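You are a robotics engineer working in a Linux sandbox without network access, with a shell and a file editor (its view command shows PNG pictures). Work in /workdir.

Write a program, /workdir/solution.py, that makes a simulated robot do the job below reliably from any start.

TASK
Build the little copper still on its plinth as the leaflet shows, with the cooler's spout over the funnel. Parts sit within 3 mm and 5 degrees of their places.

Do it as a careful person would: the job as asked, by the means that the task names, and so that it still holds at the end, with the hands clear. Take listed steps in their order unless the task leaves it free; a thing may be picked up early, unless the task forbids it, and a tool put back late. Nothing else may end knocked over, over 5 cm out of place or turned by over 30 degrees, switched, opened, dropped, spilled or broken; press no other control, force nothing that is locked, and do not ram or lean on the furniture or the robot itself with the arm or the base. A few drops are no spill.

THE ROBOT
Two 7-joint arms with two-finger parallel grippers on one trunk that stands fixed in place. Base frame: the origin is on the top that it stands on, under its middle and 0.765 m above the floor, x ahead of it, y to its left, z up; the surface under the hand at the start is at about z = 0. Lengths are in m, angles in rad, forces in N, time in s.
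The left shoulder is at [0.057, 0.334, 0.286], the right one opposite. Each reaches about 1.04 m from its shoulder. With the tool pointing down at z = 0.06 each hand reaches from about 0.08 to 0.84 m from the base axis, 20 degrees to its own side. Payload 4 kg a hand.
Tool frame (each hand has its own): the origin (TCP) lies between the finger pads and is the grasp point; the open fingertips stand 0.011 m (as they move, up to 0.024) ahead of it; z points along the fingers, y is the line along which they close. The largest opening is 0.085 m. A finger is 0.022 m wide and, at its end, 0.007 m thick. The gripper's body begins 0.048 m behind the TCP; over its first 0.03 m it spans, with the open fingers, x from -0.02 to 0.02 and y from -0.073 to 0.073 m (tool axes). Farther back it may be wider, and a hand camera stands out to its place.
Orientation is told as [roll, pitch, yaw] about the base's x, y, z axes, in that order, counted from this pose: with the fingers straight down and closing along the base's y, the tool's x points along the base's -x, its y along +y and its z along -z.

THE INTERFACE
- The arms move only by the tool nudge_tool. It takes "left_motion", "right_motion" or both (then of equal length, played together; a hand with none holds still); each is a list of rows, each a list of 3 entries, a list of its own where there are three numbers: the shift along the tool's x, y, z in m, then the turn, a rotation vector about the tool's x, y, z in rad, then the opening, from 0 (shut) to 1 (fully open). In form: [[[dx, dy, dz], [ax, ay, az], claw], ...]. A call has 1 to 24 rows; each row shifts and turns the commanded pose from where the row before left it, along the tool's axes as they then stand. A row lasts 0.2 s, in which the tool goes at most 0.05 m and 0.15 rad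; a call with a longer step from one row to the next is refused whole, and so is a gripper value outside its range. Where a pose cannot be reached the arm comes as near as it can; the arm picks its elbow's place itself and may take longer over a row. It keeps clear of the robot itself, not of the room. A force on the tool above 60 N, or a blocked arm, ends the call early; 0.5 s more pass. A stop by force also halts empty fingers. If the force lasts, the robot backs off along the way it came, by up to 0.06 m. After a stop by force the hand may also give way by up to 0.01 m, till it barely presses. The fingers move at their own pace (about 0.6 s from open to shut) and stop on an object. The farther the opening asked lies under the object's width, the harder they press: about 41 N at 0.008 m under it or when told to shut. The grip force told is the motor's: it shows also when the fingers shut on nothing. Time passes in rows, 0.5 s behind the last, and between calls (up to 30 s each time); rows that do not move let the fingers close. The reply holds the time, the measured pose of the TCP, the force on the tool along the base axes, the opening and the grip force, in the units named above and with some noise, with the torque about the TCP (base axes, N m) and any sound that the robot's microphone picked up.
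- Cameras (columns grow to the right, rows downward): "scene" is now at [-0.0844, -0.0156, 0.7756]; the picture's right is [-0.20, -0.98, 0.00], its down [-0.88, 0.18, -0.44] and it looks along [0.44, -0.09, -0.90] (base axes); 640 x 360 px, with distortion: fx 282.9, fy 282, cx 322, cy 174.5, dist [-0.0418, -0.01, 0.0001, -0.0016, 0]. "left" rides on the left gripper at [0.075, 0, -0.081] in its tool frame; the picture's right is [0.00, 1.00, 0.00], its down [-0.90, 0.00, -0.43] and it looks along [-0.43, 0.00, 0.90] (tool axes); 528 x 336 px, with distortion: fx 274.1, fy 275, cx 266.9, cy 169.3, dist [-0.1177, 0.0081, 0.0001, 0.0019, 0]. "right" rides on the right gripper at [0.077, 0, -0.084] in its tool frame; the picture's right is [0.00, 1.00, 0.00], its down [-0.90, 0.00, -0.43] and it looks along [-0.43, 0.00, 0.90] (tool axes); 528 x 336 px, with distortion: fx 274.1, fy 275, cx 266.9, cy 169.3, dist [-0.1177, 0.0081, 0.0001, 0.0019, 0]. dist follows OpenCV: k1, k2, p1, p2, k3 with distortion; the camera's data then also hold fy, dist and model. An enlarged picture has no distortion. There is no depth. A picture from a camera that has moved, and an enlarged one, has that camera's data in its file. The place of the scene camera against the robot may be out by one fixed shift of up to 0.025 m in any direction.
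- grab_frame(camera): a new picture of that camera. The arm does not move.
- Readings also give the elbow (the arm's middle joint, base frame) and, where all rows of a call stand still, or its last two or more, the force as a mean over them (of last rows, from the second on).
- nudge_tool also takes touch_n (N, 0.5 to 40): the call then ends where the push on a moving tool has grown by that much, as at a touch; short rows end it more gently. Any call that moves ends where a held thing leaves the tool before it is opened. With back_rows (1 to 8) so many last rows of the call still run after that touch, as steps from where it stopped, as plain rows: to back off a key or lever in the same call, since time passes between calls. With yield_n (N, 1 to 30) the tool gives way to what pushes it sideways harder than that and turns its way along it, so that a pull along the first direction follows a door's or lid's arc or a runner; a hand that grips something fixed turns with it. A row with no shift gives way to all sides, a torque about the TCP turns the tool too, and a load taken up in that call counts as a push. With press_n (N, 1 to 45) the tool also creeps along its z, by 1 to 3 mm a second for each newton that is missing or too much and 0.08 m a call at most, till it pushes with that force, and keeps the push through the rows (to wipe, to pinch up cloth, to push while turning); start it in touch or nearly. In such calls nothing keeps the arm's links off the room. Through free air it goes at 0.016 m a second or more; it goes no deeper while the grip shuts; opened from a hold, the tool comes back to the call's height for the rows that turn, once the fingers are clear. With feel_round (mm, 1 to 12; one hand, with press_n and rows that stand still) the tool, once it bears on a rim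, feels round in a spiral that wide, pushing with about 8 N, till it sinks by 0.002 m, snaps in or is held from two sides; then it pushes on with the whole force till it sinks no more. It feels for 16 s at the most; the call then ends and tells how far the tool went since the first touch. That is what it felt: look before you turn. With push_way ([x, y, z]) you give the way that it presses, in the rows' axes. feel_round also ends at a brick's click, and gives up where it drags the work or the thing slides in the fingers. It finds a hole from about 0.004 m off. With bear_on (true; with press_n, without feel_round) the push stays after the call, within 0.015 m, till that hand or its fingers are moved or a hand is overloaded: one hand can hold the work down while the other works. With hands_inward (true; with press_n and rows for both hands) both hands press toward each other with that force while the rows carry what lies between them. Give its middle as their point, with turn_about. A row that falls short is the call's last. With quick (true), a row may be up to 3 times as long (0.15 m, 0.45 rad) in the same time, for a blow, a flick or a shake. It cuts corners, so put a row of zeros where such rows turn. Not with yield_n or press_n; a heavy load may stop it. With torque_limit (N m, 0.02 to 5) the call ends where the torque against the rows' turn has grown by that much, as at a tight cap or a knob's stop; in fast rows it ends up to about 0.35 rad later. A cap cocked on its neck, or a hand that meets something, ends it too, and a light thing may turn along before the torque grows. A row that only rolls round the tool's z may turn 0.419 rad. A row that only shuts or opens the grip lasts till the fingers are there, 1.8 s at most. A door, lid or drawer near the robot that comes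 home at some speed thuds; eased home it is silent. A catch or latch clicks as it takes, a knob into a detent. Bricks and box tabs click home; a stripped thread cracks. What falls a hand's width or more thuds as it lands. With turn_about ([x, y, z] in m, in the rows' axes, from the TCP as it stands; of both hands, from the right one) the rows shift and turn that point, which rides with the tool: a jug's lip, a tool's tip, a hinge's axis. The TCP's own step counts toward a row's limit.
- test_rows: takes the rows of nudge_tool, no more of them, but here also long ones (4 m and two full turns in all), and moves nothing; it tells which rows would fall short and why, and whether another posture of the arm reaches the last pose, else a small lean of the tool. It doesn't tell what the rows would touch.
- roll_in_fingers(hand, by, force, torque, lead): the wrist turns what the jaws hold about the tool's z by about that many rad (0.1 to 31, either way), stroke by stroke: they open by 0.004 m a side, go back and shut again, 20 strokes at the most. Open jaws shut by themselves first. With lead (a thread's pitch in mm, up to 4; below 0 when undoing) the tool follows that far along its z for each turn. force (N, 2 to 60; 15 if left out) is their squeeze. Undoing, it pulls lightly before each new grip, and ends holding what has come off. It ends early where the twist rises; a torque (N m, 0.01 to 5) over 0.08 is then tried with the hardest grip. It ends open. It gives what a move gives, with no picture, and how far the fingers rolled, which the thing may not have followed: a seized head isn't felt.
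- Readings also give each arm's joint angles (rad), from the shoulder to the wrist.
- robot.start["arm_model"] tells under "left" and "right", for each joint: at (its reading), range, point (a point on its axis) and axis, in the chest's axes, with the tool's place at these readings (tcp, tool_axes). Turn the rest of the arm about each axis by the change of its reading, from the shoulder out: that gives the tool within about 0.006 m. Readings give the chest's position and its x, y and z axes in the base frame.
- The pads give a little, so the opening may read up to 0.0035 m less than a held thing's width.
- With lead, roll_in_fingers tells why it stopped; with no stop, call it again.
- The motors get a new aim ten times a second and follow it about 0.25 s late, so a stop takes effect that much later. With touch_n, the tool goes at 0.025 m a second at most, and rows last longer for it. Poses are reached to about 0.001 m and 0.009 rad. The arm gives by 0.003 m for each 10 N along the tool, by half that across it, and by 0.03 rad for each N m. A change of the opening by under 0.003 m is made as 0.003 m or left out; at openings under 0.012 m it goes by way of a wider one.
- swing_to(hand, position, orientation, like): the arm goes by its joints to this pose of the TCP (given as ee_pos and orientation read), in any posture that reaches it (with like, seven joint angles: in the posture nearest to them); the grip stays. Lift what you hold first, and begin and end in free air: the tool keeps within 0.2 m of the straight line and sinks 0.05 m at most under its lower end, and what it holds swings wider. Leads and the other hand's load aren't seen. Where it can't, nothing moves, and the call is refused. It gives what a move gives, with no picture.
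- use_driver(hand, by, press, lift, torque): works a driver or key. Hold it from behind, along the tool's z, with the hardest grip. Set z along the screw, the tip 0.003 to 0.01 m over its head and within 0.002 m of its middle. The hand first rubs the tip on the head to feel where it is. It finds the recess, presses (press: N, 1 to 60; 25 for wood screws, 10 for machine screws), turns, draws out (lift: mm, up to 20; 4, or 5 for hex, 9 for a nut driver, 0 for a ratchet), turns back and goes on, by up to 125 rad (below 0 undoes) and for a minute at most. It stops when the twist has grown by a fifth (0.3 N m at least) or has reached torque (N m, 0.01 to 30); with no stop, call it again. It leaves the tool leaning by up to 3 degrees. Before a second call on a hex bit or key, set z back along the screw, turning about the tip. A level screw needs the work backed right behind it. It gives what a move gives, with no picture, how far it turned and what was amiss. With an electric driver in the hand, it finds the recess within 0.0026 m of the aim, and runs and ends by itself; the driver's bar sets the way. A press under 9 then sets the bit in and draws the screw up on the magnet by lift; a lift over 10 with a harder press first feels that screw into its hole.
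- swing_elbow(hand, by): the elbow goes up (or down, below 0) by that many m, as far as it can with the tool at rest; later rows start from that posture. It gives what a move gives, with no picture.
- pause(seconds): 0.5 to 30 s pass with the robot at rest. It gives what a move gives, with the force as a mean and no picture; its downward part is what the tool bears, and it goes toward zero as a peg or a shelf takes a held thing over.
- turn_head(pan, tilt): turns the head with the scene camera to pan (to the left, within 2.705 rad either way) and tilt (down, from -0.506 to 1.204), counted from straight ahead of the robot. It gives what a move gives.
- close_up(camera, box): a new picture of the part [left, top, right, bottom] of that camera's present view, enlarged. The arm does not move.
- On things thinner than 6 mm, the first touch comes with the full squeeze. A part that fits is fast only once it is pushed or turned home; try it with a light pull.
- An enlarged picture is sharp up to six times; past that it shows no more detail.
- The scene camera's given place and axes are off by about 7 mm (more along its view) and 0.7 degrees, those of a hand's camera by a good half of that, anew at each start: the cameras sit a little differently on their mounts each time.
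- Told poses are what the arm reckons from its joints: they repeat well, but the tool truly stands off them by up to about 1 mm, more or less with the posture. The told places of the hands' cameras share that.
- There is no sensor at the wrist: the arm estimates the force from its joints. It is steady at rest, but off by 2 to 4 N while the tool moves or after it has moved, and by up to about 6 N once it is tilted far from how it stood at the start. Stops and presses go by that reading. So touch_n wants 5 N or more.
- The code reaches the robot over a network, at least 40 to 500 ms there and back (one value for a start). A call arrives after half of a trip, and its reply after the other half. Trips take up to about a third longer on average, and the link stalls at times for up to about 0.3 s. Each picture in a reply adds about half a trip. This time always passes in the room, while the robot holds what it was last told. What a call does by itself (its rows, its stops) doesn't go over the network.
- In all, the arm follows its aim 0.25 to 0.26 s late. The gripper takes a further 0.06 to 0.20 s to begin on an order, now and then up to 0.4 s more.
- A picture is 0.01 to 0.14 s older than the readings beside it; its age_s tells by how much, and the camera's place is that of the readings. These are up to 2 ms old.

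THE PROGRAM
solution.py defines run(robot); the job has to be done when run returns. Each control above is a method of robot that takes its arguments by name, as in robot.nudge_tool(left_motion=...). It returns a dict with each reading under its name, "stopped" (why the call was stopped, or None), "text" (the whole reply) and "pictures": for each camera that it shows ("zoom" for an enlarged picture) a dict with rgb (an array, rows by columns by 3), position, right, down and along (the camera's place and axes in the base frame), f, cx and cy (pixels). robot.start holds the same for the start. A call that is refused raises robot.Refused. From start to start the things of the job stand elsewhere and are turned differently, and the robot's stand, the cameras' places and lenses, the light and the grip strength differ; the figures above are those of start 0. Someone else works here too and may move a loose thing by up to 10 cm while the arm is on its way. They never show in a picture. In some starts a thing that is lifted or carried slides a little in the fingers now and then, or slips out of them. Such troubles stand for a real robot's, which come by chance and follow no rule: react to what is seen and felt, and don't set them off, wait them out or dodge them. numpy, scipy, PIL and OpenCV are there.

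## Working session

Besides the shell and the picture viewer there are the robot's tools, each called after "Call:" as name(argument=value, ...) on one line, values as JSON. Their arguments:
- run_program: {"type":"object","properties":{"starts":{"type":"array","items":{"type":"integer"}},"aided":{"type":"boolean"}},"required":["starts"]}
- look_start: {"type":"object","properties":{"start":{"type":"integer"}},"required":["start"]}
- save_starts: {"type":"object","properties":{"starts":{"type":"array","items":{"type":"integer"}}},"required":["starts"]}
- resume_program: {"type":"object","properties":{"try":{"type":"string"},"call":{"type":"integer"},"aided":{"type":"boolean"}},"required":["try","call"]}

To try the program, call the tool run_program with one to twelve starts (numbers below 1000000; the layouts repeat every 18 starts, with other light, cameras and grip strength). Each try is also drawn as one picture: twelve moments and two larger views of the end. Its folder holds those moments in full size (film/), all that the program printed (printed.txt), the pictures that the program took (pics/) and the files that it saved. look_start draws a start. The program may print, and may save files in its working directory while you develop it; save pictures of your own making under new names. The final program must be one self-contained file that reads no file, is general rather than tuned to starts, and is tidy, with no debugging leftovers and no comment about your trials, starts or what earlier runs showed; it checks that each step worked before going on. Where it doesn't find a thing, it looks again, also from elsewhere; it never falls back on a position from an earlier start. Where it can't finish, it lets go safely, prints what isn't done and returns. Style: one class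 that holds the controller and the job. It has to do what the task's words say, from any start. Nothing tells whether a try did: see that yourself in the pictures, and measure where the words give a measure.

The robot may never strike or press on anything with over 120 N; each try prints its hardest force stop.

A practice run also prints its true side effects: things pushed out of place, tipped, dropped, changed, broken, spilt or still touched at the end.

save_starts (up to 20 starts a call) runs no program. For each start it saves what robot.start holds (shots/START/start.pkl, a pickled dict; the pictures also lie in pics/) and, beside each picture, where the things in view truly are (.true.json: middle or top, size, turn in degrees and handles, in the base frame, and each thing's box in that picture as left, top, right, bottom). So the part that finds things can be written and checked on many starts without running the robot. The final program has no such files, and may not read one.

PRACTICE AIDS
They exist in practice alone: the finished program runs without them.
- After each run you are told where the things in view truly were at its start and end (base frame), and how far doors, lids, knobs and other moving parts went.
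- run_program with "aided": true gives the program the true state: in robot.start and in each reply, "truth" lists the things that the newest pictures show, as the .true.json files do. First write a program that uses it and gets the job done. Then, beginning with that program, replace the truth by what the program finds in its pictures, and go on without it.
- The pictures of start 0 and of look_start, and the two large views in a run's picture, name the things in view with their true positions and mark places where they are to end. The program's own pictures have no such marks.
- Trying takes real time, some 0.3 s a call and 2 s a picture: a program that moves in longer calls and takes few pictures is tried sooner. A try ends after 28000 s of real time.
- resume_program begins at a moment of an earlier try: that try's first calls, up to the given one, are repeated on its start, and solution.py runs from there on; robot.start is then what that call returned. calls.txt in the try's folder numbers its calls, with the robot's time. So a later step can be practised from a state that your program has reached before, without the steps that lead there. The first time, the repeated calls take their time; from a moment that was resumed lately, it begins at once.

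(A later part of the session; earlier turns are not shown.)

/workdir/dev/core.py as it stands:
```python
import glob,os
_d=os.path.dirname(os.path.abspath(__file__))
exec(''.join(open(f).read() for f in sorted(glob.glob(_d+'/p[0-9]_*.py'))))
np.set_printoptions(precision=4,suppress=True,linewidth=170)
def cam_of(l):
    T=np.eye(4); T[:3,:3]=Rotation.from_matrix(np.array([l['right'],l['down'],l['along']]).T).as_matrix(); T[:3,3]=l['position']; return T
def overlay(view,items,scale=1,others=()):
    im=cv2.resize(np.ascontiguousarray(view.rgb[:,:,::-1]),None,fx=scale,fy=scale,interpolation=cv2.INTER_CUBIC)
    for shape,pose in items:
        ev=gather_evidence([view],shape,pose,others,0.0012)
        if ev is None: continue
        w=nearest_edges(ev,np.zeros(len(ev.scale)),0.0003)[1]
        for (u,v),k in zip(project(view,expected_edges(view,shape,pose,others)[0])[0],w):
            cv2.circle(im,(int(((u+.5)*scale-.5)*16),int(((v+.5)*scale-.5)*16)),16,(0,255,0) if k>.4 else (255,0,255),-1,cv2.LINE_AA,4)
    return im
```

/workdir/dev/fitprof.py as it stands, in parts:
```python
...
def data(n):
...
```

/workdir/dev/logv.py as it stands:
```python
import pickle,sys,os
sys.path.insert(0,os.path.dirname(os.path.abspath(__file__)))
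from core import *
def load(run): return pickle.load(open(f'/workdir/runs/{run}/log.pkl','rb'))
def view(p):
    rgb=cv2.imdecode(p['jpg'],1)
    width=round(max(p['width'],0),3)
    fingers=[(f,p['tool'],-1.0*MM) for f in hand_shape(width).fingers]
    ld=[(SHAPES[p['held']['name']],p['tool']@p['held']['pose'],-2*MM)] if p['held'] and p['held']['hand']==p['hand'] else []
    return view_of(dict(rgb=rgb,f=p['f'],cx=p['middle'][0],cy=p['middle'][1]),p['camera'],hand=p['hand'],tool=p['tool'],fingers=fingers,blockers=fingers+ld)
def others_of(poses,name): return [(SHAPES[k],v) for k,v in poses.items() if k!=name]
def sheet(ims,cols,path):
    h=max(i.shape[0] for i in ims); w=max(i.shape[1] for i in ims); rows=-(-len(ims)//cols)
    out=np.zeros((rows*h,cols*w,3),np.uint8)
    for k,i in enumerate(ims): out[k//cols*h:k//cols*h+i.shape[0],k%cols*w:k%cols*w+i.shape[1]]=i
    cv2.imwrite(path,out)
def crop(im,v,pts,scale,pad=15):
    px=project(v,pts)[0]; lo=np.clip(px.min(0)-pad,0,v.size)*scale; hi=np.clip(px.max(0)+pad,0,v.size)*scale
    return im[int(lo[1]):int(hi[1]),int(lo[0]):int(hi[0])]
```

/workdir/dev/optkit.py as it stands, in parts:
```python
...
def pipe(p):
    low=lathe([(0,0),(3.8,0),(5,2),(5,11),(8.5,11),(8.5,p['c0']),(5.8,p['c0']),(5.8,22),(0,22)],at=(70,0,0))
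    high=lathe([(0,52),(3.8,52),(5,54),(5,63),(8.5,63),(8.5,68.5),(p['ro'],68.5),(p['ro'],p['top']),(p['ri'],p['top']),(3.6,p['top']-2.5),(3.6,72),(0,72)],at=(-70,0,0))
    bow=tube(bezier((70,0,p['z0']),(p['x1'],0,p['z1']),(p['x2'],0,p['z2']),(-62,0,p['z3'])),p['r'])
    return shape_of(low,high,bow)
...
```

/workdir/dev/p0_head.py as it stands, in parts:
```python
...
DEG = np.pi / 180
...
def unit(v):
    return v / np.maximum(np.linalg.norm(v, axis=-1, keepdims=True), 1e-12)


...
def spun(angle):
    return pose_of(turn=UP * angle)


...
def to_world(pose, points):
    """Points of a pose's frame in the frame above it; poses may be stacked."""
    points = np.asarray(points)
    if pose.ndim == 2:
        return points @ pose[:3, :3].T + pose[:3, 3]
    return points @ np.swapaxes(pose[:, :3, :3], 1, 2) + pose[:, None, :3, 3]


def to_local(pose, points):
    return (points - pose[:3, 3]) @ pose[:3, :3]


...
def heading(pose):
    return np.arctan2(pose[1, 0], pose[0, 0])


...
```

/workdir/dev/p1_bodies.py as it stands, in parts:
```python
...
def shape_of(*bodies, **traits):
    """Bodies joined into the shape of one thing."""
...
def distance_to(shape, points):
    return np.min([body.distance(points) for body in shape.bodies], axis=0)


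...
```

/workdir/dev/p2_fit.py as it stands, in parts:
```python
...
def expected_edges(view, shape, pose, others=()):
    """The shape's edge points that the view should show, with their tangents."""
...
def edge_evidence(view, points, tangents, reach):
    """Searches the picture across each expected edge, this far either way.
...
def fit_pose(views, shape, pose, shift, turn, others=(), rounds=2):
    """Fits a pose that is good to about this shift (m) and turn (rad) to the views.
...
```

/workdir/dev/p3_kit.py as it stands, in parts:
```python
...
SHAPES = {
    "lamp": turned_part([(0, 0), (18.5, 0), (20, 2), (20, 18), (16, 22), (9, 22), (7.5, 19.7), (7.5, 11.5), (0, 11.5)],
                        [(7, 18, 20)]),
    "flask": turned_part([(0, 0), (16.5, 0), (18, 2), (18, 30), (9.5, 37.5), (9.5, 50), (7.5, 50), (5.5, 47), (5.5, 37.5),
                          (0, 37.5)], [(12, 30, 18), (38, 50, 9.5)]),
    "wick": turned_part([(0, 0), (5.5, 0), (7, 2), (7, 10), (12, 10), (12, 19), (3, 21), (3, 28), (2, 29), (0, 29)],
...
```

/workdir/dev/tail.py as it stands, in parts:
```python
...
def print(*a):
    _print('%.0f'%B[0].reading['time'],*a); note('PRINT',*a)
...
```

```bash
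cd /workdir && grep -hE "move . 2  ok.*/[0-9]+ " runs/014_start11/log.txt | grep -oE "w [0-9.]+/[1-9][0-9]" | tr '\n' ' '; echo; for r in 013_start0 013_start10 014_start1 014_start2; do grep -E "(loose|held|LOWER|standing) pipe" runs/$r/log.txt | cut -c1-150; grep -A12 "PLAN pipe" runs/$r/log.txt | grep -oE "w 11[0-9.]+/[1-9][0-9]" | head -1; done
export OMP_NUM_THREADS=1; cat > /tmp/t.py <<'E'
import sys; sys.path.insert(0,'/workdir/dev')
from logv import *
L=load('014_start11'); ims=[]
p=L['pics'][140]; v=view(p); P=L['pics'][140]['poses']['pipe']
im=overlay(v,[(SHAPES['pipe'],P)],3); ims.append(crop(im,v,to_world(P,SHAPES['pipe'].skin),3))
p=L['pics'][141]; v=view(p); P=p['tool']@p['held']['pose']; v.blockers=v.fingers
im=overlay(v,[(SHAPES['pipe'],P)],2.2); ims.append(crop(im,v,to_world(P,SHAPES['pipe'].skin),2.2)) if 0 else ims.append(im[100:600])
sheet(ims,1,'/tmp/o.png')
E
python /tmp/t.py
```

```text
w 40.0/30 w 35.6/30 w 24.0/30 w 23.5/29 w 31.3/29 w 57.5/30 w 52.1/29 w 45.9/30 w 58.1/29 w 55.9/29 w 19.2/30 w 53.7/29 w 11.9/20 w 19.7/23 w 11.9/22 
 839.1 c398  loose pipe sup 0.58 n 298 [ 0.26 -0.13  0.01] [ 0.02  0.   -0.21] tilt 0.0 truth d [ 0.07 -1.46 -0.98] tilt 0 yaw -91.0
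 851.0 c405  held pipe sup 0.62 n 203 [ 0.87 -0.49  0.2 ] [-0.29 -0.48 -0.33] truth d [ 0.68 -1.67 -1.55] tilt 1 yaw -91.0
 859.4 c410  held pipe sup 0.55 n 195 [0.18 0.18 0.07] [ 0.13 -0.06  0.22] truth d [ 1.11 -1.1  -1.31] tilt 1 yaw -90.0
 867.8 c415  LOWER pipe above -0.5 lateral [0.11 0.16] F [ 1.1 -0.3  1.9] truth d [ 1.01 -0.18 -1.19] tilt 1 yaw -89.0
 872.4 c419  standing pipe sup 0.55 n 298 [ 0.34 -0.97 -0.  ] [ 0.09 -0.06 -0.04] truth d [ 0.35 -1.15 -0.77] tilt 0 yaw -90.0
 907.9 c436  standing pipe sup 0.57 n 335 [-0.93  0.49  0.  ] [ 0.02 -0.16 -0.59] truth d [-0.6  -0.9  -0.76] tilt 0 yaw -90.0
 421.5 c221  loose pipe sup 0.43 n 1477 [ 0.21  0.17 -0.  ] [ 0.    0.   -0.05] tilt 0.0 truth d [ 0.21 -0.75 -0.98] tilt 0 yaw -91.0
 505.1 c259  loose pipe sup 0.45 n 1789 [-0.08 -0.25  0.  ] [-0.01 -0.    0.11] tilt 0.0 truth d [ 0.14 -1.   -0.98] tilt 0 yaw -91.0
 909.3 c506  loose pipe sup 0.53 n 298 [-0.25  0.1  -0.  ] [ 0.01 -0.   -0.27] tilt 0.0 truth d [-0.11 -0.9  -0.98] tilt 0 yaw -91.0
 918.1 c513  held pipe sup 0.55 n 193 [ 0.13 -0.5   0.25] [-0.36 -0.33 -0.53] truth d [-0.01 -0.62 -1.06] tilt 1 yaw -91.0
 924.4 c518  held pipe sup 0.52 n 196 [ 0.04 -0.09 -0.02] [ 0.   -0.09  0.19] truth d [ 0.04 -0.74 -1.78] tilt 1 yaw -96.0
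 930.7 c523  LOWER pipe above -0.8 lateral [0.05 0.35] F [ 0.6 -0.4  1.8] truth d [ 0.66  0.51 -1.4 ] tilt 1 yaw -96.0
 934.2 c527  standing pipe sup 0.51 n 297 [-0.32 -0.56  0.  ] [ 0.1   0.14 -0.42] truth d [ 0.34 -1.05 -0.67] tilt 0 yaw -96.0
 963.2 c544  standing pipe sup 0.52 n 437 [0.59 0.59 0.  ] [ 0.03  0.01 -0.33] truth d [ 0.76 -0.48 -0.67] tilt 0 yaw -96.0
 780.0 c426  loose pipe sup 0.57 n 292 [-1.14 -2.01 -1.33] [-1.42  2.54  0.08] tilt 2.9 truth d [ 0.   -3.48 -2.31] tilt 0 yaw -91.0
 789.3 c433  held pipe sup 0.64 n 215 [ 1.9  -0.51 -4.94] [-0.58  0.17 -0.28] truth d [ 1.31 -1.3   1.98] tilt 3 yaw -91.0
 789.3 c434  held pipe sup 0.66 n 215 [-0.06 -0.04 -0.07] [ 0.01 -0.08  0.06] truth d [ 1.29 -1.25  1.87] tilt 3 yaw -91.0
 793.4 c436  held pipe sup 0.61 n 214 [ 0.05 -0.05 -0.23] [-0.01  0.21  0.02] truth d [ 1.77 -0.41  2.29] tilt 1 yaw -88.0
 796.4 c440  held pipe sup 0.53 n 215 [-0.01 -0.02  0.12] [ 0.06 -0.22  0.25] truth d [ 1.04 -1.2   2.52] tilt 1 yaw -88.0
 803.0 c445  LOWER pipe above 2.7 lateral [-0.12  0.61] F [-1.4 -0.1  0.9] truth d [-0.34  0.4   2.07] tilt 0 yaw -88.0
 806.9 c450  held pipe sup 0.50 n 216 [-0.11 -0.07  0.09] [-0.01 -0.41  0.04] truth d [ 1.31 -0.26  1.45] tilt 1 yaw -88.0
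 813.2 c455  LOWER pipe above 2.3 lateral [0.31 0.5 ] F [-0.7 -0.5 -0.3] truth d [-0.25  0.52  1.66] tilt 0 yaw -88.0
 816.8 c459  standing pipe sup 0.56 n 298 [ 1.37 -0.55 -0.  ] [ 0.06  0.13 -0.13] truth d [ 1.12 -1.03 -0.67] tilt 0 yaw -88.0
 847.1 c476  standing pipe sup 0.49 n 556 [-0.53  1.34 -0.  ] [-0.02  0.02 -0.36] truth d [ 0.37  0.32 -0.67] tilt 0 yaw -88.0
 743.8 c389  loose pipe sup 0.53 n 304 [-0.14 -0.05 -0.  ] [ 0.02  0.   -0.11] tilt 0.0 truth d [ 0.48 -1.48 -0.98] tilt 0 yaw -91.0
 754.1 c396  held pipe sup 0.59 n 211 [ 0.14 -0.61  0.12] [-0.44 -0.19 -1.05] truth d [ 2.01 -1.66 -1.18] tilt 2 yaw -91.0
 761.4 c401  held pipe sup 0.55 n 210 [-0.01 -0.09 -0.03] [ 0.03 -0.08  0.03] truth d [ 2.05 -1.43 -1.42] tilt 2 yaw -91.0
 769.4 c406  LOWER pipe above -0.3 lateral [0.22 0.41] F [ 1.7 -1.6  2. ] truth d [ 0.17 -1.02 -1.06] tilt 1 yaw -91.0
 773.4 c410  standing pipe sup 0.58 n 305 [ 0.52 -0.14 -0.  ] [-0.01  0.13 -0.75] truth d [ 0.69 -1.16 -0.75] tilt 0 yaw -91.0
 803.9 c427  standing pipe sup 0.51 n 433 [ 0.06  0.87 -0.  ] [-0.08  0.06 -0.39] truth d [ 0.72 -0.29 -0.75] tilt 0 yaw -91.0
```

View /tmp/o.png

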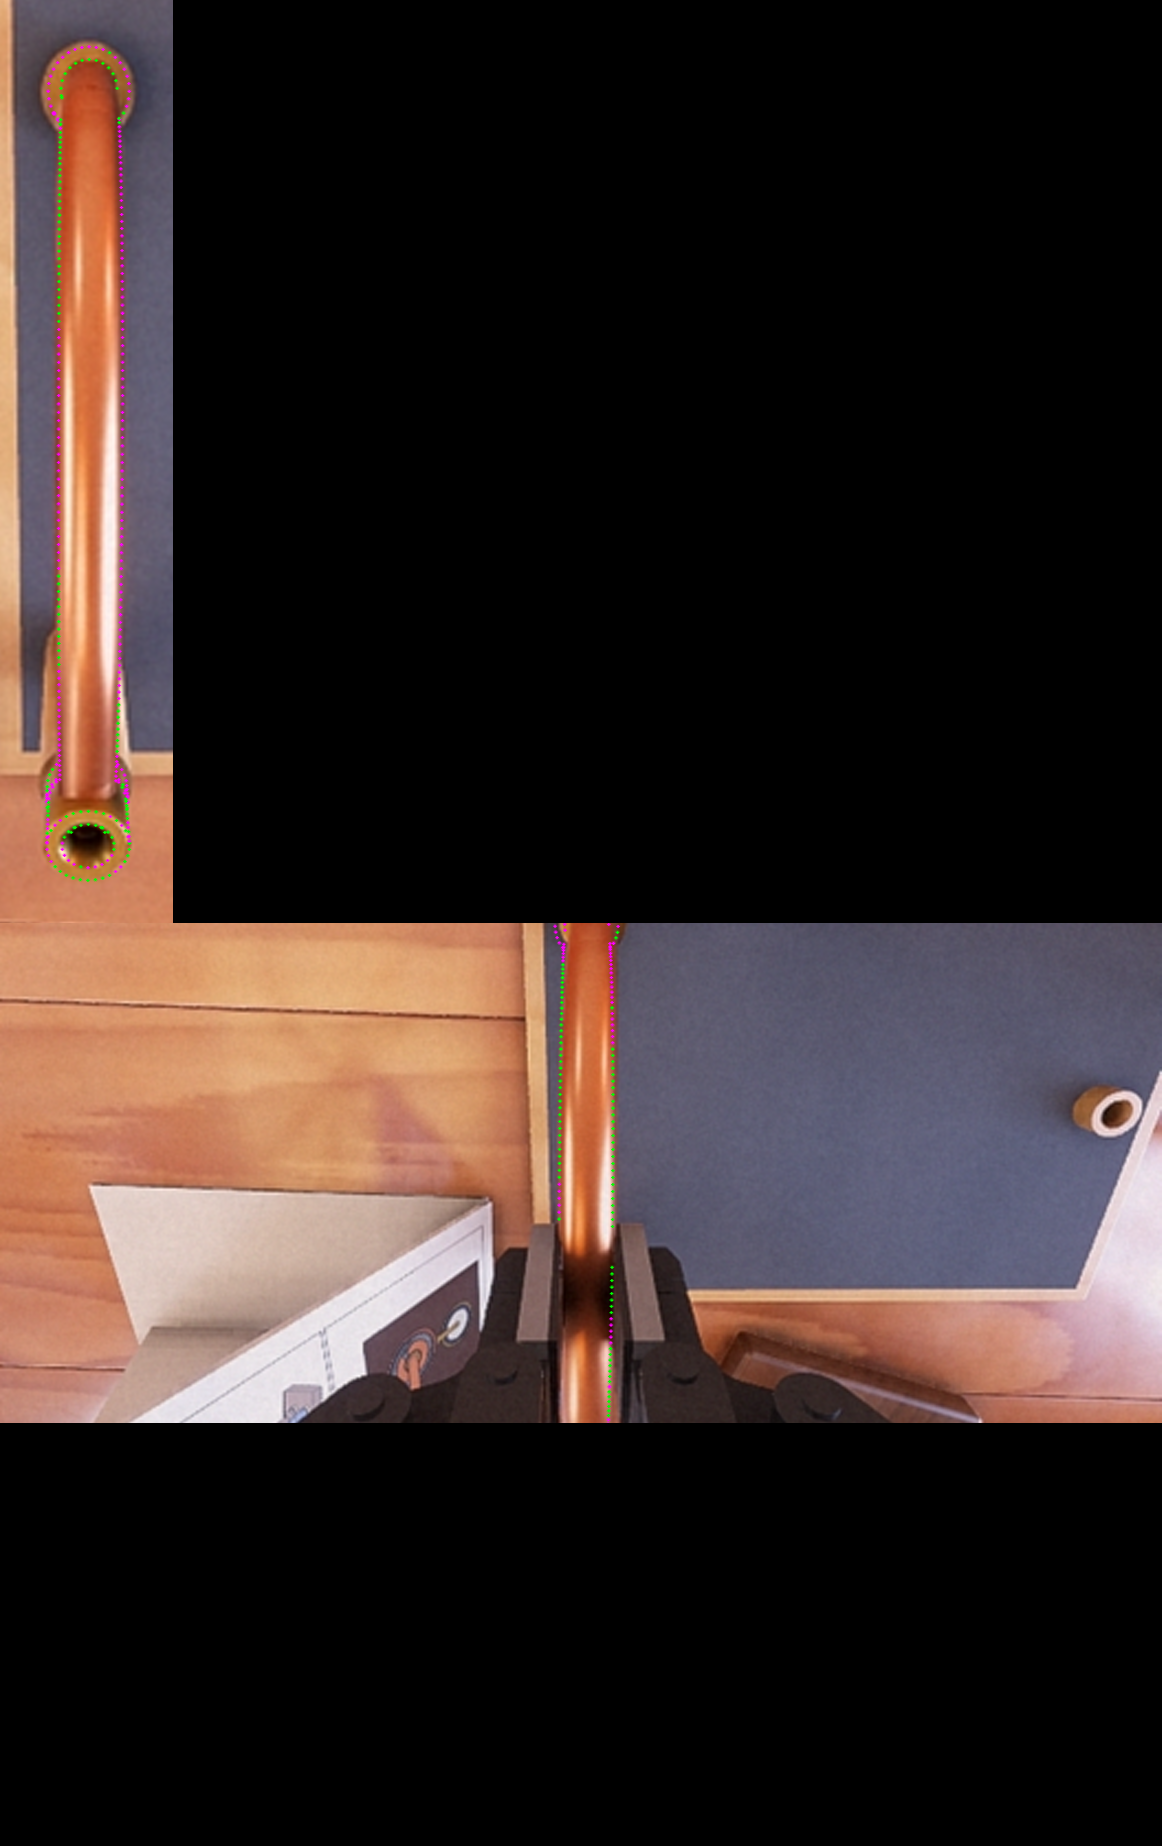

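```bash
cd /workdir && export OMP_NUM_THREADS=1; cat > /tmp/t.py <<'E'
import sys; sys.path.insert(0,'/workdir/dev')
from logv import *
import pickle
np.set_printoptions(precision=2)
sh=SHAPES['pipe']; bow=shape_of(sh.bodies[2]); data=[]
for run in ('013_start0','013_start10','014_start2','014_start1','014_start11'):
    L=load(run); pics=L['pics']
    k=next(i for i,p in enumerate(pics) if p['held'] and p['held']['name']=='pipe')
    P0=pics[k-1]['poses']['pipe']
    items=[('pre',pics[k-1],P0)]
    if run[:3]=='013' or run=='014_start2': items.append(('held',pics[k],pics[k]['tool']@pics[k]['held']['pose']))
    if run!='014_start11':
        j=next(i for i in range(k,len(pics)) if not pics[i]['held']); items.append(('seat',pics[j],pics[j+1]['poses']['pipe']))
        items+=[('insp',p,p['poses']['pipe']) for p in pics[-2:]]
    for tag,p,P in items:
        v=view(p); v.blockers=v.fingers; oth=others_of(p['poses'],'pipe')
        fit=fit_pose([v],sh,P,[0.001,0.001,0.00005],[0.002,0.002,0.01],oth); P=fit.pose
        data.append((run,tag,p,P))
        pts,tg=expected_edges(v,bow,P,[(shape_of(*sh.bodies[:2]),P)])
        if len(pts)<10: continue
        off,st,nm,sc=edge_evidence(v,pts,tg,0.001)
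        w=st*np.exp(-0.5*(off/0.0008)**2); o=np.take_along_axis(off,w.argmax(1)[:,None],1)[:,0]; w=w.max(1)
        loc=to_local(P,pts); out=np.sign(distance_to(bow,to_local(P,pts+unit(nm)*0.002))-distance_to(bow,to_local(P,pts-unit(nm)*0.002)))
        row=[]
        for a in range(-60,70,22):
            m=(loc[:,0]*1000>=a)&(loc[:,0]*1000<a+22)&(w>0.3)
            row.append((np.median((o*out)[m&(loc[:,1]>0)])+np.median((o*out)[m&(loc[:,1]<0)]))*500 if (m&(loc[:,1]>0)).sum()>1 and (m&(loc[:,1]<0)).sum()>1 else np.nan)
        print(run,tag,'sup %.2f px %.2f'%(fit.support,np.median(sc)*1000),np.array(row))
pickle.dump(data,open('/tmp/pipe.pkl','wb'))
E
python /tmp/t.py
```

```text
013_start0 pre sup 0.58 px 0.39 [-0.29  0.03  0.14  0.1    nan   nan]
013_start0 held sup 0.63 px 0.30 [0.07 0.15  nan  nan  nan  nan]
013_start0 seat sup 0.54 px 0.39 [-0.13 -0.2  -0.41 -0.28   nan   nan]
013_start0 insp sup 0.58 px 0.73 [ 0.25 -0.04 -0.07 -0.04 -0.19 -0.1 ]
013_start0 insp sup 0.63 px 0.79 [0.45 0.17 0.12 0.11 0.06 0.08]
013_start10 pre sup 0.53 px 0.38 [-0.17 -0.21  0.15  0.29   nan   nan]
013_start10 held sup 0.58 px 0.30 [0.27 0.32  nan  nan  nan  nan]
013_start10 seat sup 0.51 px 0.39 [-0.    0.07 -0.3  -0.37   nan   nan]
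013_start10 insp sup 0.41 px 0.56 [-0.25  0.22  0.4   0.11  0.22 -0.02]
013_start10 insp sup 0.55 px 0.81 [ 0.34 -0.18  0.1   0.08  0.29 -0.05]
014_start2 pre sup 0.53 px 0.39 [-0.19 -0.22  0.19  0.39   nan   nan]
014_start2 held sup 0.61 px 0.31 [-0.24 -0.2    nan   nan   nan   nan]
014_start2 seat sup 0.59 px 0.39 [-0.07 -0.07 -0.28 -0.22   nan   nan]
014_start2 insp sup 0.41 px 0.57 [-0.14  0.31  0.45  0.13 -0.31  0.14]
014_start2 insp sup 0.55 px 0.81 [ 0.2  -0.04  0.08  0.   -0.    0.02]
014_start1 pre sup 0.53 px 0.39 [-0.24 -0.18 -0.15  0.06   nan   nan]
014_start1 seat sup 0.56 px 0.39 [-0.13 -0.15 -0.28 -0.05   nan   nan]
014_start1 insp sup 0.46 px 0.58 [ 0.17  0.35  0.33  0.3  -0.09 -0.24]
014_start1 insp sup 0.58 px 0.81 [-0.47  0.04  0.21  0.33  0.06  0.06]
014_start11 pre sup 0.51 px 0.55 [ 0.41 -0.33   nan   nan -0.37 -0.32]
```

```bash
cd /workdir && export OMP_NUM_THREADS=1; cat > dev/slides.py <<'E'
import sys; sys.path.insert(0,'/workdir/dev')
from logv import *
np.set_printoptions(precision=1)
# true motion of held parts in the tool frame (from truth centre), to see how they slide
for run in sys.argv[1:]:
    L=load(run); last=None
    for i,p in enumerate(L['pics']):
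        h=p['held']
        if not h: last=None; continue
        t=p['truth'].get(h['name'])
        if not t or p['hand']!=h['hand']: continue
        c=to_local(p['tool'],np.array(t['centre']))*1000
        if last is None: last=(to_world(h['pose'],SHAPES[h['name']].centre)*1000,'first')
        if np.linalg.norm(c-last[0])>2.2: print(run,i,h['name'],last[1],'tool-frame shift',c-last[0],'down in tool',-p['tool'][2,:3],'tilt',t['tilt'])
        last=(c,'')
E
python dev/slides.py 013_start0 013_start10 014_start1 014_start2 014_start11 014_start3 2>&1 | cut -c1-150
```

```text
013_start0 22 lamp first tool-frame shift [ 2.3 -0.9  0.2] down in tool [0. 0. 1.] tilt 0
013_start0 34 wick first tool-frame shift [ 2.4 -2.1 -1.3] down in tool [-0. -0.  1.] tilt 0
013_start0 40 funnel first tool-frame shift [ 2.1 -1.  -0. ] down in tool [ 0.3 -0.   1. ] tilt 0
013_start0 58 boiler first tool-frame shift [ 2.5 -0.9 -0.4] down in tool [0. 0. 1.] tilt 0
013_start0 65 tub first tool-frame shift [ 2.1 -1.2 -0.1] down in tool [ 0. -0.  1.] tilt 1
013_start0 72 seal first tool-frame shift [ 2.2 -0.7  0.1] down in tool [ 0.3 -0.   1. ] tilt 0
013_start0 94 basket first tool-frame shift [ 2.4 -1.2 -0.3] down in tool [ 0. -0.  1.] tilt 0
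013_start0 100 head first tool-frame shift [ 2.1 -2.1 -1.3] down in tool [ 0. -0.  1.] tilt 1
013_start0 106 pipe first tool-frame shift [ 2.4 -1.2 -1.5] down in tool [0.1 0.  1. ] tilt 1
013_start10 110 coil first tool-frame shift [ 2.5 -0.6 -0.7] down in tool [0.3 0.  1. ] tilt 0
013_start10 119 coil first tool-frame shift [ 2.6 -1.2 -0.3] down in tool [-0. -0.  1.] tilt 0
014_start1 52 pedestal first tool-frame shift [-2.9 -2.4  0.7] down in tool [ 0.5 -0.   0.9] tilt 0
014_start1 65 tub first tool-frame shift [ 8.  24.8 -2. ] down in tool [ 0.3 -0.   1. ] tilt 0
014_start1 74 tub  tool-frame shift [-0.4 -3.1 -0.7] down in tool [0. 0. 1.] tilt 0
014_start1 87 coil first tool-frame shift [-0.1 -2.3 -1.6] down in tool [ 0.3 -0.   1. ] tilt 0
014_start1 106 head first tool-frame shift [-0.7 -2.3 -0.2] down in tool [-0.  0.  1.] tilt 1
014_start1 112 pipe first tool-frame shift [ 3.4 -1.8 -3.1] down in tool [0.1 0.  1. ] tilt 3
014_start2 22 lamp first tool-frame shift [-2.3 -1.6  0.2] down in tool [-0.2  0.1  1. ] tilt 25
014_start2 52 pedestal first tool-frame shift [-1.9 -2.6  0.1] down in tool [ 0.3 -0.   1. ] tilt 1
014_start2 64 tub first tool-frame shift [ 0.7 -2.5  0.2] down in tool [ 0. -0.  1.] tilt 0
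014_start2 78 coil first tool-frame shift [ 0.2 -2.6 -0.9] down in tool [ 0.3 -0.   1. ] tilt 0
014_start2 97 head first tool-frame shift [-1.8 -2.1  0.4] down in tool [ 0. -0.  1.] tilt 0
014_start2 103 pipe first tool-frame shift [ 1.6 -2.7 -1.2] down in tool [ 0.1 -0.   1. ] tilt 2
014_start11 22 lamp first tool-frame shift [-2.6 -0.9  0.2] down in tool [-0.  0.  1.] tilt 0
014_start11 53 wick first tool-frame shift [-2.6  0.4 -0.6] down in tool [-0. -0.  1.] tilt 0
014_start11 78 boiler  tool-frame shift [0.1 0.8 5.3] down in tool [-0. -0.  1.] tilt 0
014_start11 88 tub first tool-frame shift [-3.5  0.4  0.5] down in tool [ 0.3 -0.   1. ] tilt 1
014_start11 135 head first tool-frame shift [-2.7 -0.5 -0.3] down in tool [-0. -0.  1.] tilt 0
014_start11 141 pipe first tool-frame shift [ 0.   2.7 -2.7] down in tool [-0.1  0.   1. ] tilt 3
```

```bash
cd /workdir && export OMP_NUM_THREADS=1; cat > /tmp/t.py <<'E'
import sys; sys.path.insert(0,'/workdir/dev')
from logv import *
np.set_printoptions(precision=1)
for run in sys.argv[1:]:
    L=load(run); P=L['pics']; print(run)
    for i,p in enumerate(P):
        h=p['held']
        if not h or P[i-1]['held']: continue
        j=i
        while P[j+1]['held']: j+=1
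        o=[]
        for q,pose in ((p,h['pose']),(P[i+1],P[i+1]['held']['pose']),(P[j],P[j]['held']['pose'])):
            t=q['truth'][h['name']]; c=to_local(q['tool'],np.array(t['centre']))*1000
            o.append(c-to_world(pose,SHAPES[h['name']].centre)*1000)
        print(' %-9s'%h['name'][:9],h['hand'][0],'yaw %4.0f'%(heading(p['tool'])/DEG),'prior',o[0],'| yaw %4.0f'%(heading(P[j]['tool'])/DEG),'fitted',o[2])
E
python /tmp/t.py 013_start0 014_start2 2>&1 | cut -c1-150
```

```text
013_start0
 lamp      r yaw   60 prior [ 2.3 -0.9  0.2] | yaw   45 fitted [ 1.5 -0.3 -0.2]
 flask     l yaw  -60 prior [ 1.3 -0.8 -0.2] | yaw  -45 fitted [ 0.7 -1.2 -0.8]
 wick      r yaw   30 prior [ 2.4 -2.1 -1.3] | yaw   15 fitted [ 1.6 -0.1 -1.3]
 funnel    r yaw   90 prior [ 2.1 -1.  -0. ] | yaw   90 fitted [ 1.2  0.2 -0.8]
 stove     l yaw   15 prior [ 1.8 -0.6 -0.9] | yaw  -45 fitted [ 0.4 -0.6 -0.6]
 pedestal  r yaw  -15 prior [-0.4 -1.9  0.9] | yaw   45 fitted [ 0.5  0.2 -0.6]
 boiler    l yaw   15 prior [ 2.5 -0.9 -0.4] | yaw  -45 fitted [ 0.1 -0.7 -1.1]
 tub       r yaw   59 prior [ 2.1 -1.2 -0.1] | yaw   45 fitted [ 0.9 -0.5 -0.3]
 seal      l yaw   15 prior [ 2.2 -0.7  0.1] | yaw  -45 fitted [ 0.7 -1.4 -0.1]
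 coil      r yaw    7 prior [ 1.1 -1.3 -0.4] | yaw  105 fitted [ 1.   0.4 -1. ]
 column    l yaw  -30 prior [ 0.3 -0.9 -0.1] | yaw  -45 fitted [ 0.1 -1.   0.2]
 basket    l yaw  -15 prior [ 2.4 -1.2 -0.3] | yaw  -45 fitted [ 0.5 -1.3 -1.2]
 head      r yaw   15 prior [ 2.1 -2.1 -1.3] | yaw   60 fitted [ 1.5  0.2 -0.4]
 pipe      r yaw   89 prior [ 2.4 -1.2 -1.5] | yaw   90 fitted [ 1.1 -0.9 -1.3]
 thermomet l yaw  -15 prior [ 1.1 -0.1 -0.3] | yaw  -75 fitted [-0.  -1.1  0.2]
014_start2
 lamp      r yaw  -12 prior [-2.3 -1.6  0.2] | yaw  -61 fitted [-1.  1.  1.]
 flask     r yaw   91 prior [ 0.7 -1.9 -0.6] | yaw  134 fitted [1.1 0.1 1. ]
 wick      r yaw  150 prior [ 1.3 -0.4  0.1] | yaw  134 fitted [1.2 1.1 0.1]
 funnel    l yaw  -75 prior [-1.8 -0.9  0.1] | yaw  -61 fitted [-0.8 -1.2  0.4]
 stove     l yaw   10 prior [ 0.1 -1.8  0.5] | yaw -166 fitted [-0.8  0.7 -0.4]
 pedestal  r yaw  -15 prior [-1.9 -2.6  0.1] | yaw   44 fitted [-0.  -0.9  0.3]
 boiler    l yaw   43 prior [ 0.3 -1.4 -0.5] | yaw  -46 fitted [-0.6 -1.4  0.7]
 tub       r yaw   59 prior [ 0.7 -2.5  0.2] | yaw   43 fitted [ 0.4 -0.8  0.5]
 seal      l yaw  -60 prior [-1.4 -0.9 -0.1] | yaw  -76 fitted [-1.2 -0.2  0.2]
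 coil      r yaw   29 prior [ 0.2 -2.6 -0.9] | yaw   29 fitted [ 0.5 -0.8 -0.7]
 column    l yaw  -45 prior [-0.8 -1.1 -0.5] | yaw  -61 fitted [-1.4 -0.8 -0.4]
 basket    l yaw  -15 prior [-1.  -1.9  0. ] | yaw  -46 fitted [-1.5 -0.7 -0.1]
 head      r yaw   15 prior [-1.8 -2.1  0.4] | yaw   59 fitted [ 0.8 -0.8  0.3]
 pipe      r yaw   89 prior [ 1.6 -2.7 -1.2] | yaw   89 fitted [ 1.2 -2.2 -1.6]
 thermomet l yaw   45 prior [ 0.8 -1.7 -0.2] | yaw   74 fitted [-0.7 -0.3 -0.5]
```

```bash
cd /workdir && grep -hE "yaw (tub|coil)|(loose|held|LOWER|standing) tub|PLAN tub" runs/014_start1/log.txt | cut -c1-170; grep -hE " yaw (tub|coil)" runs/013*/log.txt runs/014_start{2,11}/log.txt | cut -c1-170
```

```text
 458.8 c237  yaw tub [-0.56  0.83  0.74] [ 0.13 -0.23 -1.25] -77.7 truth d [-27.12   6.92   0.24] tilt 0 yaw 47.0
 458.8 c237 PLAN tub right cost 0.3 w 58 open 74 lean 15>15 goal [306.88 -82.04  95.19] real 833
 472.5 c240  loose tub sup 0.75 n 398 [ 0.45 -0.25 -0.74] [-0.12  0.23 -0.  ] tilt 0.0 truth d [-26.67   6.68  -0.5 ] tilt 0 yaw 47.0
 482.9 c247  held tub sup 0.90 n 228 [-0.48 -0.89 -0.5 ] [ 0.07 -0.22 -0.02] truth d [-26.21   6.76   0.58] tilt 0 yaw 47.0
 489.2 c252  held tub sup 0.80 n 228 [ 0.06 -0.03  0.03] [ 0.03  0.09 -0.01] truth d [-24.93  11.5    0.42] tilt 1 yaw 36.0
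 495.6 c257  LOWER tub above 0.3 lateral [-0.68  1.08] F [-1.   0.4  1.1] truth d [-26.2   13.28   0.14] tilt 0 yaw 36.0
 499.3 c261  standing tub sup 0.77 n 398 [ 1.71 -1.26  0.  ] [-0.1  -0.32  0.  ] truth d [-24.5   12.02  -0.2 ] tilt 0 yaw 36.0
 515.2 c266  yaw tub [ 25.26 -13.06   0.02] [  0.21  -0.   124.75] 36.3 truth d [ 0.76 -1.04 -0.18] tilt 0 yaw 36.0
 515.2 c266 PLAN tub right cost 0.1 w 58 open 74 lean 0>0 goal [306.63 -82.36  95.19] real 901
 525.6 c270  loose tub sup 0.75 n 438 [-0.02  0.62  0.32] [-0.05 -0.06  0.  ] tilt 0.0 truth d [ 0.74 -0.42  0.14] tilt 0 yaw 36.0
 535.5 c277  held tub sup 0.78 n 392 [-0.15 -0.63 -0.03] [-0.48  0.21  0.  ] truth d [ 0.52 -1.41  1.11] tilt 1 yaw 37.0
 543.2 c282  held tub sup 0.70 n 392 [0.04 0.02 0.11] [ 0.03  0.21 -0.  ] truth d [ 1.   -1.14  0.07] tilt 0 yaw -88.0
 549.7 c287  LOWER tub above 0.5 lateral [-0.58  0.96] F [0.2 2.5 0.2] truth d [-1.03 -0.03  0.17] tilt 0 yaw -88.0
 553.4 c291  standing tub sup 0.67 n 436 [ 1.42 -1.5   0.  ] [-0.26  0.02  0.01] truth d [ 1.39 -1.53 -0.28] tilt 0 yaw -88.0
 559.7 c293  yaw tub [-0.48  0.12  0.31] [ 0.17 -0.38  0.5 ] -87.7 truth d [ 0.91 -1.41  0.03] tilt 0 yaw -88.0
 606.8 c321  yaw coil [0.26 1.1  0.26] [0.24 0.03 0.75] -90.0 truth d [ 1.06 -0.88 -0.04] tilt 0 yaw -91.0
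 643.0 c338  standing tub sup 0.66 n 737 [ 0.45  0.   -0.  ] [-0.21  0.04  0.  ] truth d [ 1.51 -1.43 -0.32] tilt 0 yaw -88.0
 660.8 c349  yaw coil [ 0.21 -0.33 -0.47] [-0.4  -0.41 -0.5 ] -88.5 truth d [ 1.13 -2.17  0.01] tilt 0 yaw -89.0
 515.6 c236  yaw tub [0.06 0.1  0.09] [-0.09 -0.1  -0.47] -76.0 truth d [-0.28 -0.68 -0.42] tilt 0 yaw -76.0
 567.7 c261  yaw tub [-0.02  0.01  0.01] [ 0.08  0.06 -0.11] -90.3 truth d [ 0.  -0.6 -0.5] tilt 0 yaw -90.0
 629.4 c292  yaw coil [-1.01  0.35  0.43] [  0.01   0.31 139.46] 172.2 truth d [-1.16 -0.58  0.1 ] tilt 0 yaw 172.0
 695.3 c322  yaw coil [ 0.2  -0.51 -0.63] [-0.12  0.35 -0.34] -90.3 truth d [-0.68 -0.78 -0.31] tilt 0 yaw -89.0
 590.5 c311  yaw tub [-0.3  -0.37  0.3 ] [ 0.13 -0.34  0.06] -75.8 truth d [-0.36 -1.28 -0.21] tilt 0 yaw -76.0
 631.3 c336  yaw tub [-0.03  0.07 -0.35] [0.29 0.05 0.06] -96.6 truth d [ 0.15 -0.05 -0.88] tilt 0 yaw -97.0
 681.3 c367  yaw coil [0.3  0.14 0.44] [-0.22  0.06 -0.65] -91.0 truth d [-0.02 -1.15  0.13] tilt 0 yaw -91.0
 747.6 c400  yaw coil [-0.41 -0.15 -0.68] [-0.08  0.93 -3.34] -99.2 truth d [-0.61 -0.97 -0.32] tilt 0 yaw -98.0
 797.5 c430  yaw coil [ 0.39 -0.51 -0.73] [-0.38 -0.24 -0.76] -97.2 truth d [-0.63 -1.28 -0.33] tilt 0 yaw -92.0
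 461.2 c231  yaw tub [-0.4  -0.16  0.13] [-0.27 -0.17  0.25] -75.9 truth d [-0.03 -1.01 -0.37] tilt 0 yaw -76.0
 510.4 c256  yaw tub [-0.18 -0.95  0.1 ] [ 0.54 -0.02 -0.25] -91.5 truth d [ 0.59 -1.71 -0.34] tilt 0 yaw -92.0
 557.8 c284  yaw coil [-0.49  0.17  0.78] [ 0.27 -0.04  0.25] -90.7 truth d [-0.21 -1.93  0.48] tilt 0 yaw -91.0
 616.5 c312  yaw coil [ 0.01 -0.61 -1.13] [-0.68  0.08  2.49] -88.7 truth d [ 1.12 -1.92 -0.74] tilt 0 yaw -92.0
 591.6 c297  yaw tub [-0.3   0.04 -0.01] [-0.1   0.11 -0.25] 73.8 truth d [ 0.45  0.45 -0.51] tilt 0 yaw 74.0
 635.2 c323  yaw tub [ 0.06  0.34 -0.12] [ 0.12 -0.09  0.  ] 71.9 truth d [ 1.25  0.76 -0.72] tilt 0 yaw 72.0
 777.6 c389  yaw coil [-0.36 -0.04  0.45] [-0.04  0.05  0.5 ] 89.7 truth d [0.97 0.18 0.14] tilt 0 yaw 89.0
 820.7 c415  yaw coil [-0.09 -0.54 -1.24] [0.16 0.09 1.25] 73.0 truth d [ 1.04  0.09 -1.08] tilt 0 yaw 71.0
```

```bash
cd /workdir && export OMP_NUM_THREADS=1; grep -E "coil" runs/013_start10/log.txt | grep -vE "unmoved|IDENT" | cut -c1-150 | tail -22; cat > /tmp/t.py <<'E'
import sys; sys.path.insert(0,'/workdir/dev')
from logv import *
np.set_printoptions(precision=1)
sh=SHAPES['coil']; ims=[]
for run,ks in (('013_start10',None),('014_start2',None)):
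    L=load(run); P=L['pics']
    k=[i for i,p in enumerate(P) if p['held'] and p['held']['name']=='coil']
    for i in (k[0]-3,k[0]-1,k[0],k[-1]+1,k[-1]+2):
        p=P[i]; v=view(p); v.blockers=v.fingers
        pose=p['tool']@p['held']['pose'] if p['held'] else P[i+1]['poses'].get('coil',p['poses']['coil'])
        pose=pose@spun(p['truth']['coil']['yaw']*DEG-heading(pose))
        pose=fit_pose([v],sh,pose,0.001,[0.01,0.01,0.0001],others_of(p['poses'],'coil')).pose
        s=2400/v.f*np.linalg.norm(v.camera[:3,3]-pose[:3,3])/0.25*0.5
        im=overlay(v,[(sh.telltale,pose)],s,[(sh,pose)]); c=crop(im,v,to_world(pose,sh.skin[sh.skin[:,2]>0.04]),s,4); ims.append(c[:330,:330])
sheet(ims,5,'/tmp/o.png')
E
python /tmp/t.py
```

```text
 421.5 c221  loose coil sup 0.52 n 3356 [0.01 0.09 0.  ] [-0.01 -0.   -0.04] tilt 0.0 truth d [-0.28 -1.26 -0.31] tilt 0 yaw -91.0
 505.1 c259  loose coil sup 0.49 n 3551 [-0.04 -0.03 -0.  ] [ 0.   -0.    0.83] tilt 0.0 truth d [-0.32 -1.28 -0.31] tilt 0 yaw -91.0
 681.3 c367  yaw coil [0.3  0.14 0.44] [-0.22  0.06 -0.65] -91.0 truth d [-0.02 -1.15  0.13] tilt 0 yaw -91.0
 681.3 c367 PLAN coil right cost 0.8 w 19 open 35 lean 15>15 goal [292.23 -60.83 105.98] real 835
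 701.2 c372  loose coil sup 0.49 n 611 [-0.94 -0.26 -0.45] [ 0.21 -0.05  0.93] tilt 0.0 truth d [-0.96 -1.4  -0.32] tilt 0 yaw -91.0
 711.4 c379  held coil sup 0.55 n 600 [ 1.22 -0.8   0.33] [-0.37  0.86  0.1 ] truth d [-1.37 -0.55 -0.7 ] tilt 0 yaw -91.0
 717.1 c384  held coil sup 0.52 n 598 [ 0.01 -0.17 -0.14] [ 0.02  0.09 -0.01] truth d [-1.43 -0.65 -0.52] tilt 1 yaw -97.0
 725.7 c389  LOWER coil above -1.0 lateral [0.1  1.03] F [-0.1 -1.1  1.7] truth d [-0.58  0.62 -0.67] tilt 0 yaw -97.0
 729.1 c393  standing coil sup 0.49 n 392 [ 0.38 -1.44 -0.  ] [ 0.1  -0.46 -0.1 ] truth d [-0.2  -0.82  0.35] tilt 0 yaw -98.0
 747.6 c400  yaw coil [-0.41 -0.15 -0.68] [-0.08  0.93 -3.34] -99.2 truth d [-0.61 -0.97 -0.32] tilt 0 yaw -98.0
 747.6 c400 PLAN coil right cost 0.4 w 19 open 35 lean 0>0 goal [292.15 -61.05 106.04] real 913
 753.8 c403  loose coil sup 0.50 n 422 [ 0.04  0.04 -0.27] [ 0.5  -0.99 -2.97] tilt 1.0 truth d [-0.56 -0.93 -0.6 ] tilt 0 yaw -98.0
 764.0 c410  held coil sup 0.58 n 509 [ 0.97 -1.13  0.38] [-0.12  0.25 -0.02] truth d [-1.   -1.26 -0.66] tilt 0 yaw -98.0
 768.2 c415  held coil sup 0.55 n 503 [ 0.13 -0.04 -0.14] [-0.12 -0.26  0.03] truth d [-0.79 -0.87 -0.09] tilt 1 yaw -92.0
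 776.8 c420  LOWER coil above -0.9 lateral [0.27 0.49] F [ 1.3 -1.3  0.2] truth d [-0.31 -0.02 -0.52] tilt 1 yaw -92.0
 780.3 c424  standing coil sup 0.44 n 437 [-0.72 -0.75 -0.  ] [ 0.14 -0.24 -0.5 ] truth d [-1.03 -0.76  0.4 ] tilt 0 yaw -92.0
 797.5 c430  yaw coil [ 0.39 -0.51 -0.73] [-0.38 -0.24 -0.76] -97.2 truth d [-0.63 -1.28 -0.33] tilt 0 yaw -92.0
 924.4 c518  standing coil sup 0.32 n 91 [ 0.1   0.06 -0.  ] [-0.    0.    0.02] truth d [-0.24 -1.42  0.4 ] tilt 0 yaw -92.0
```

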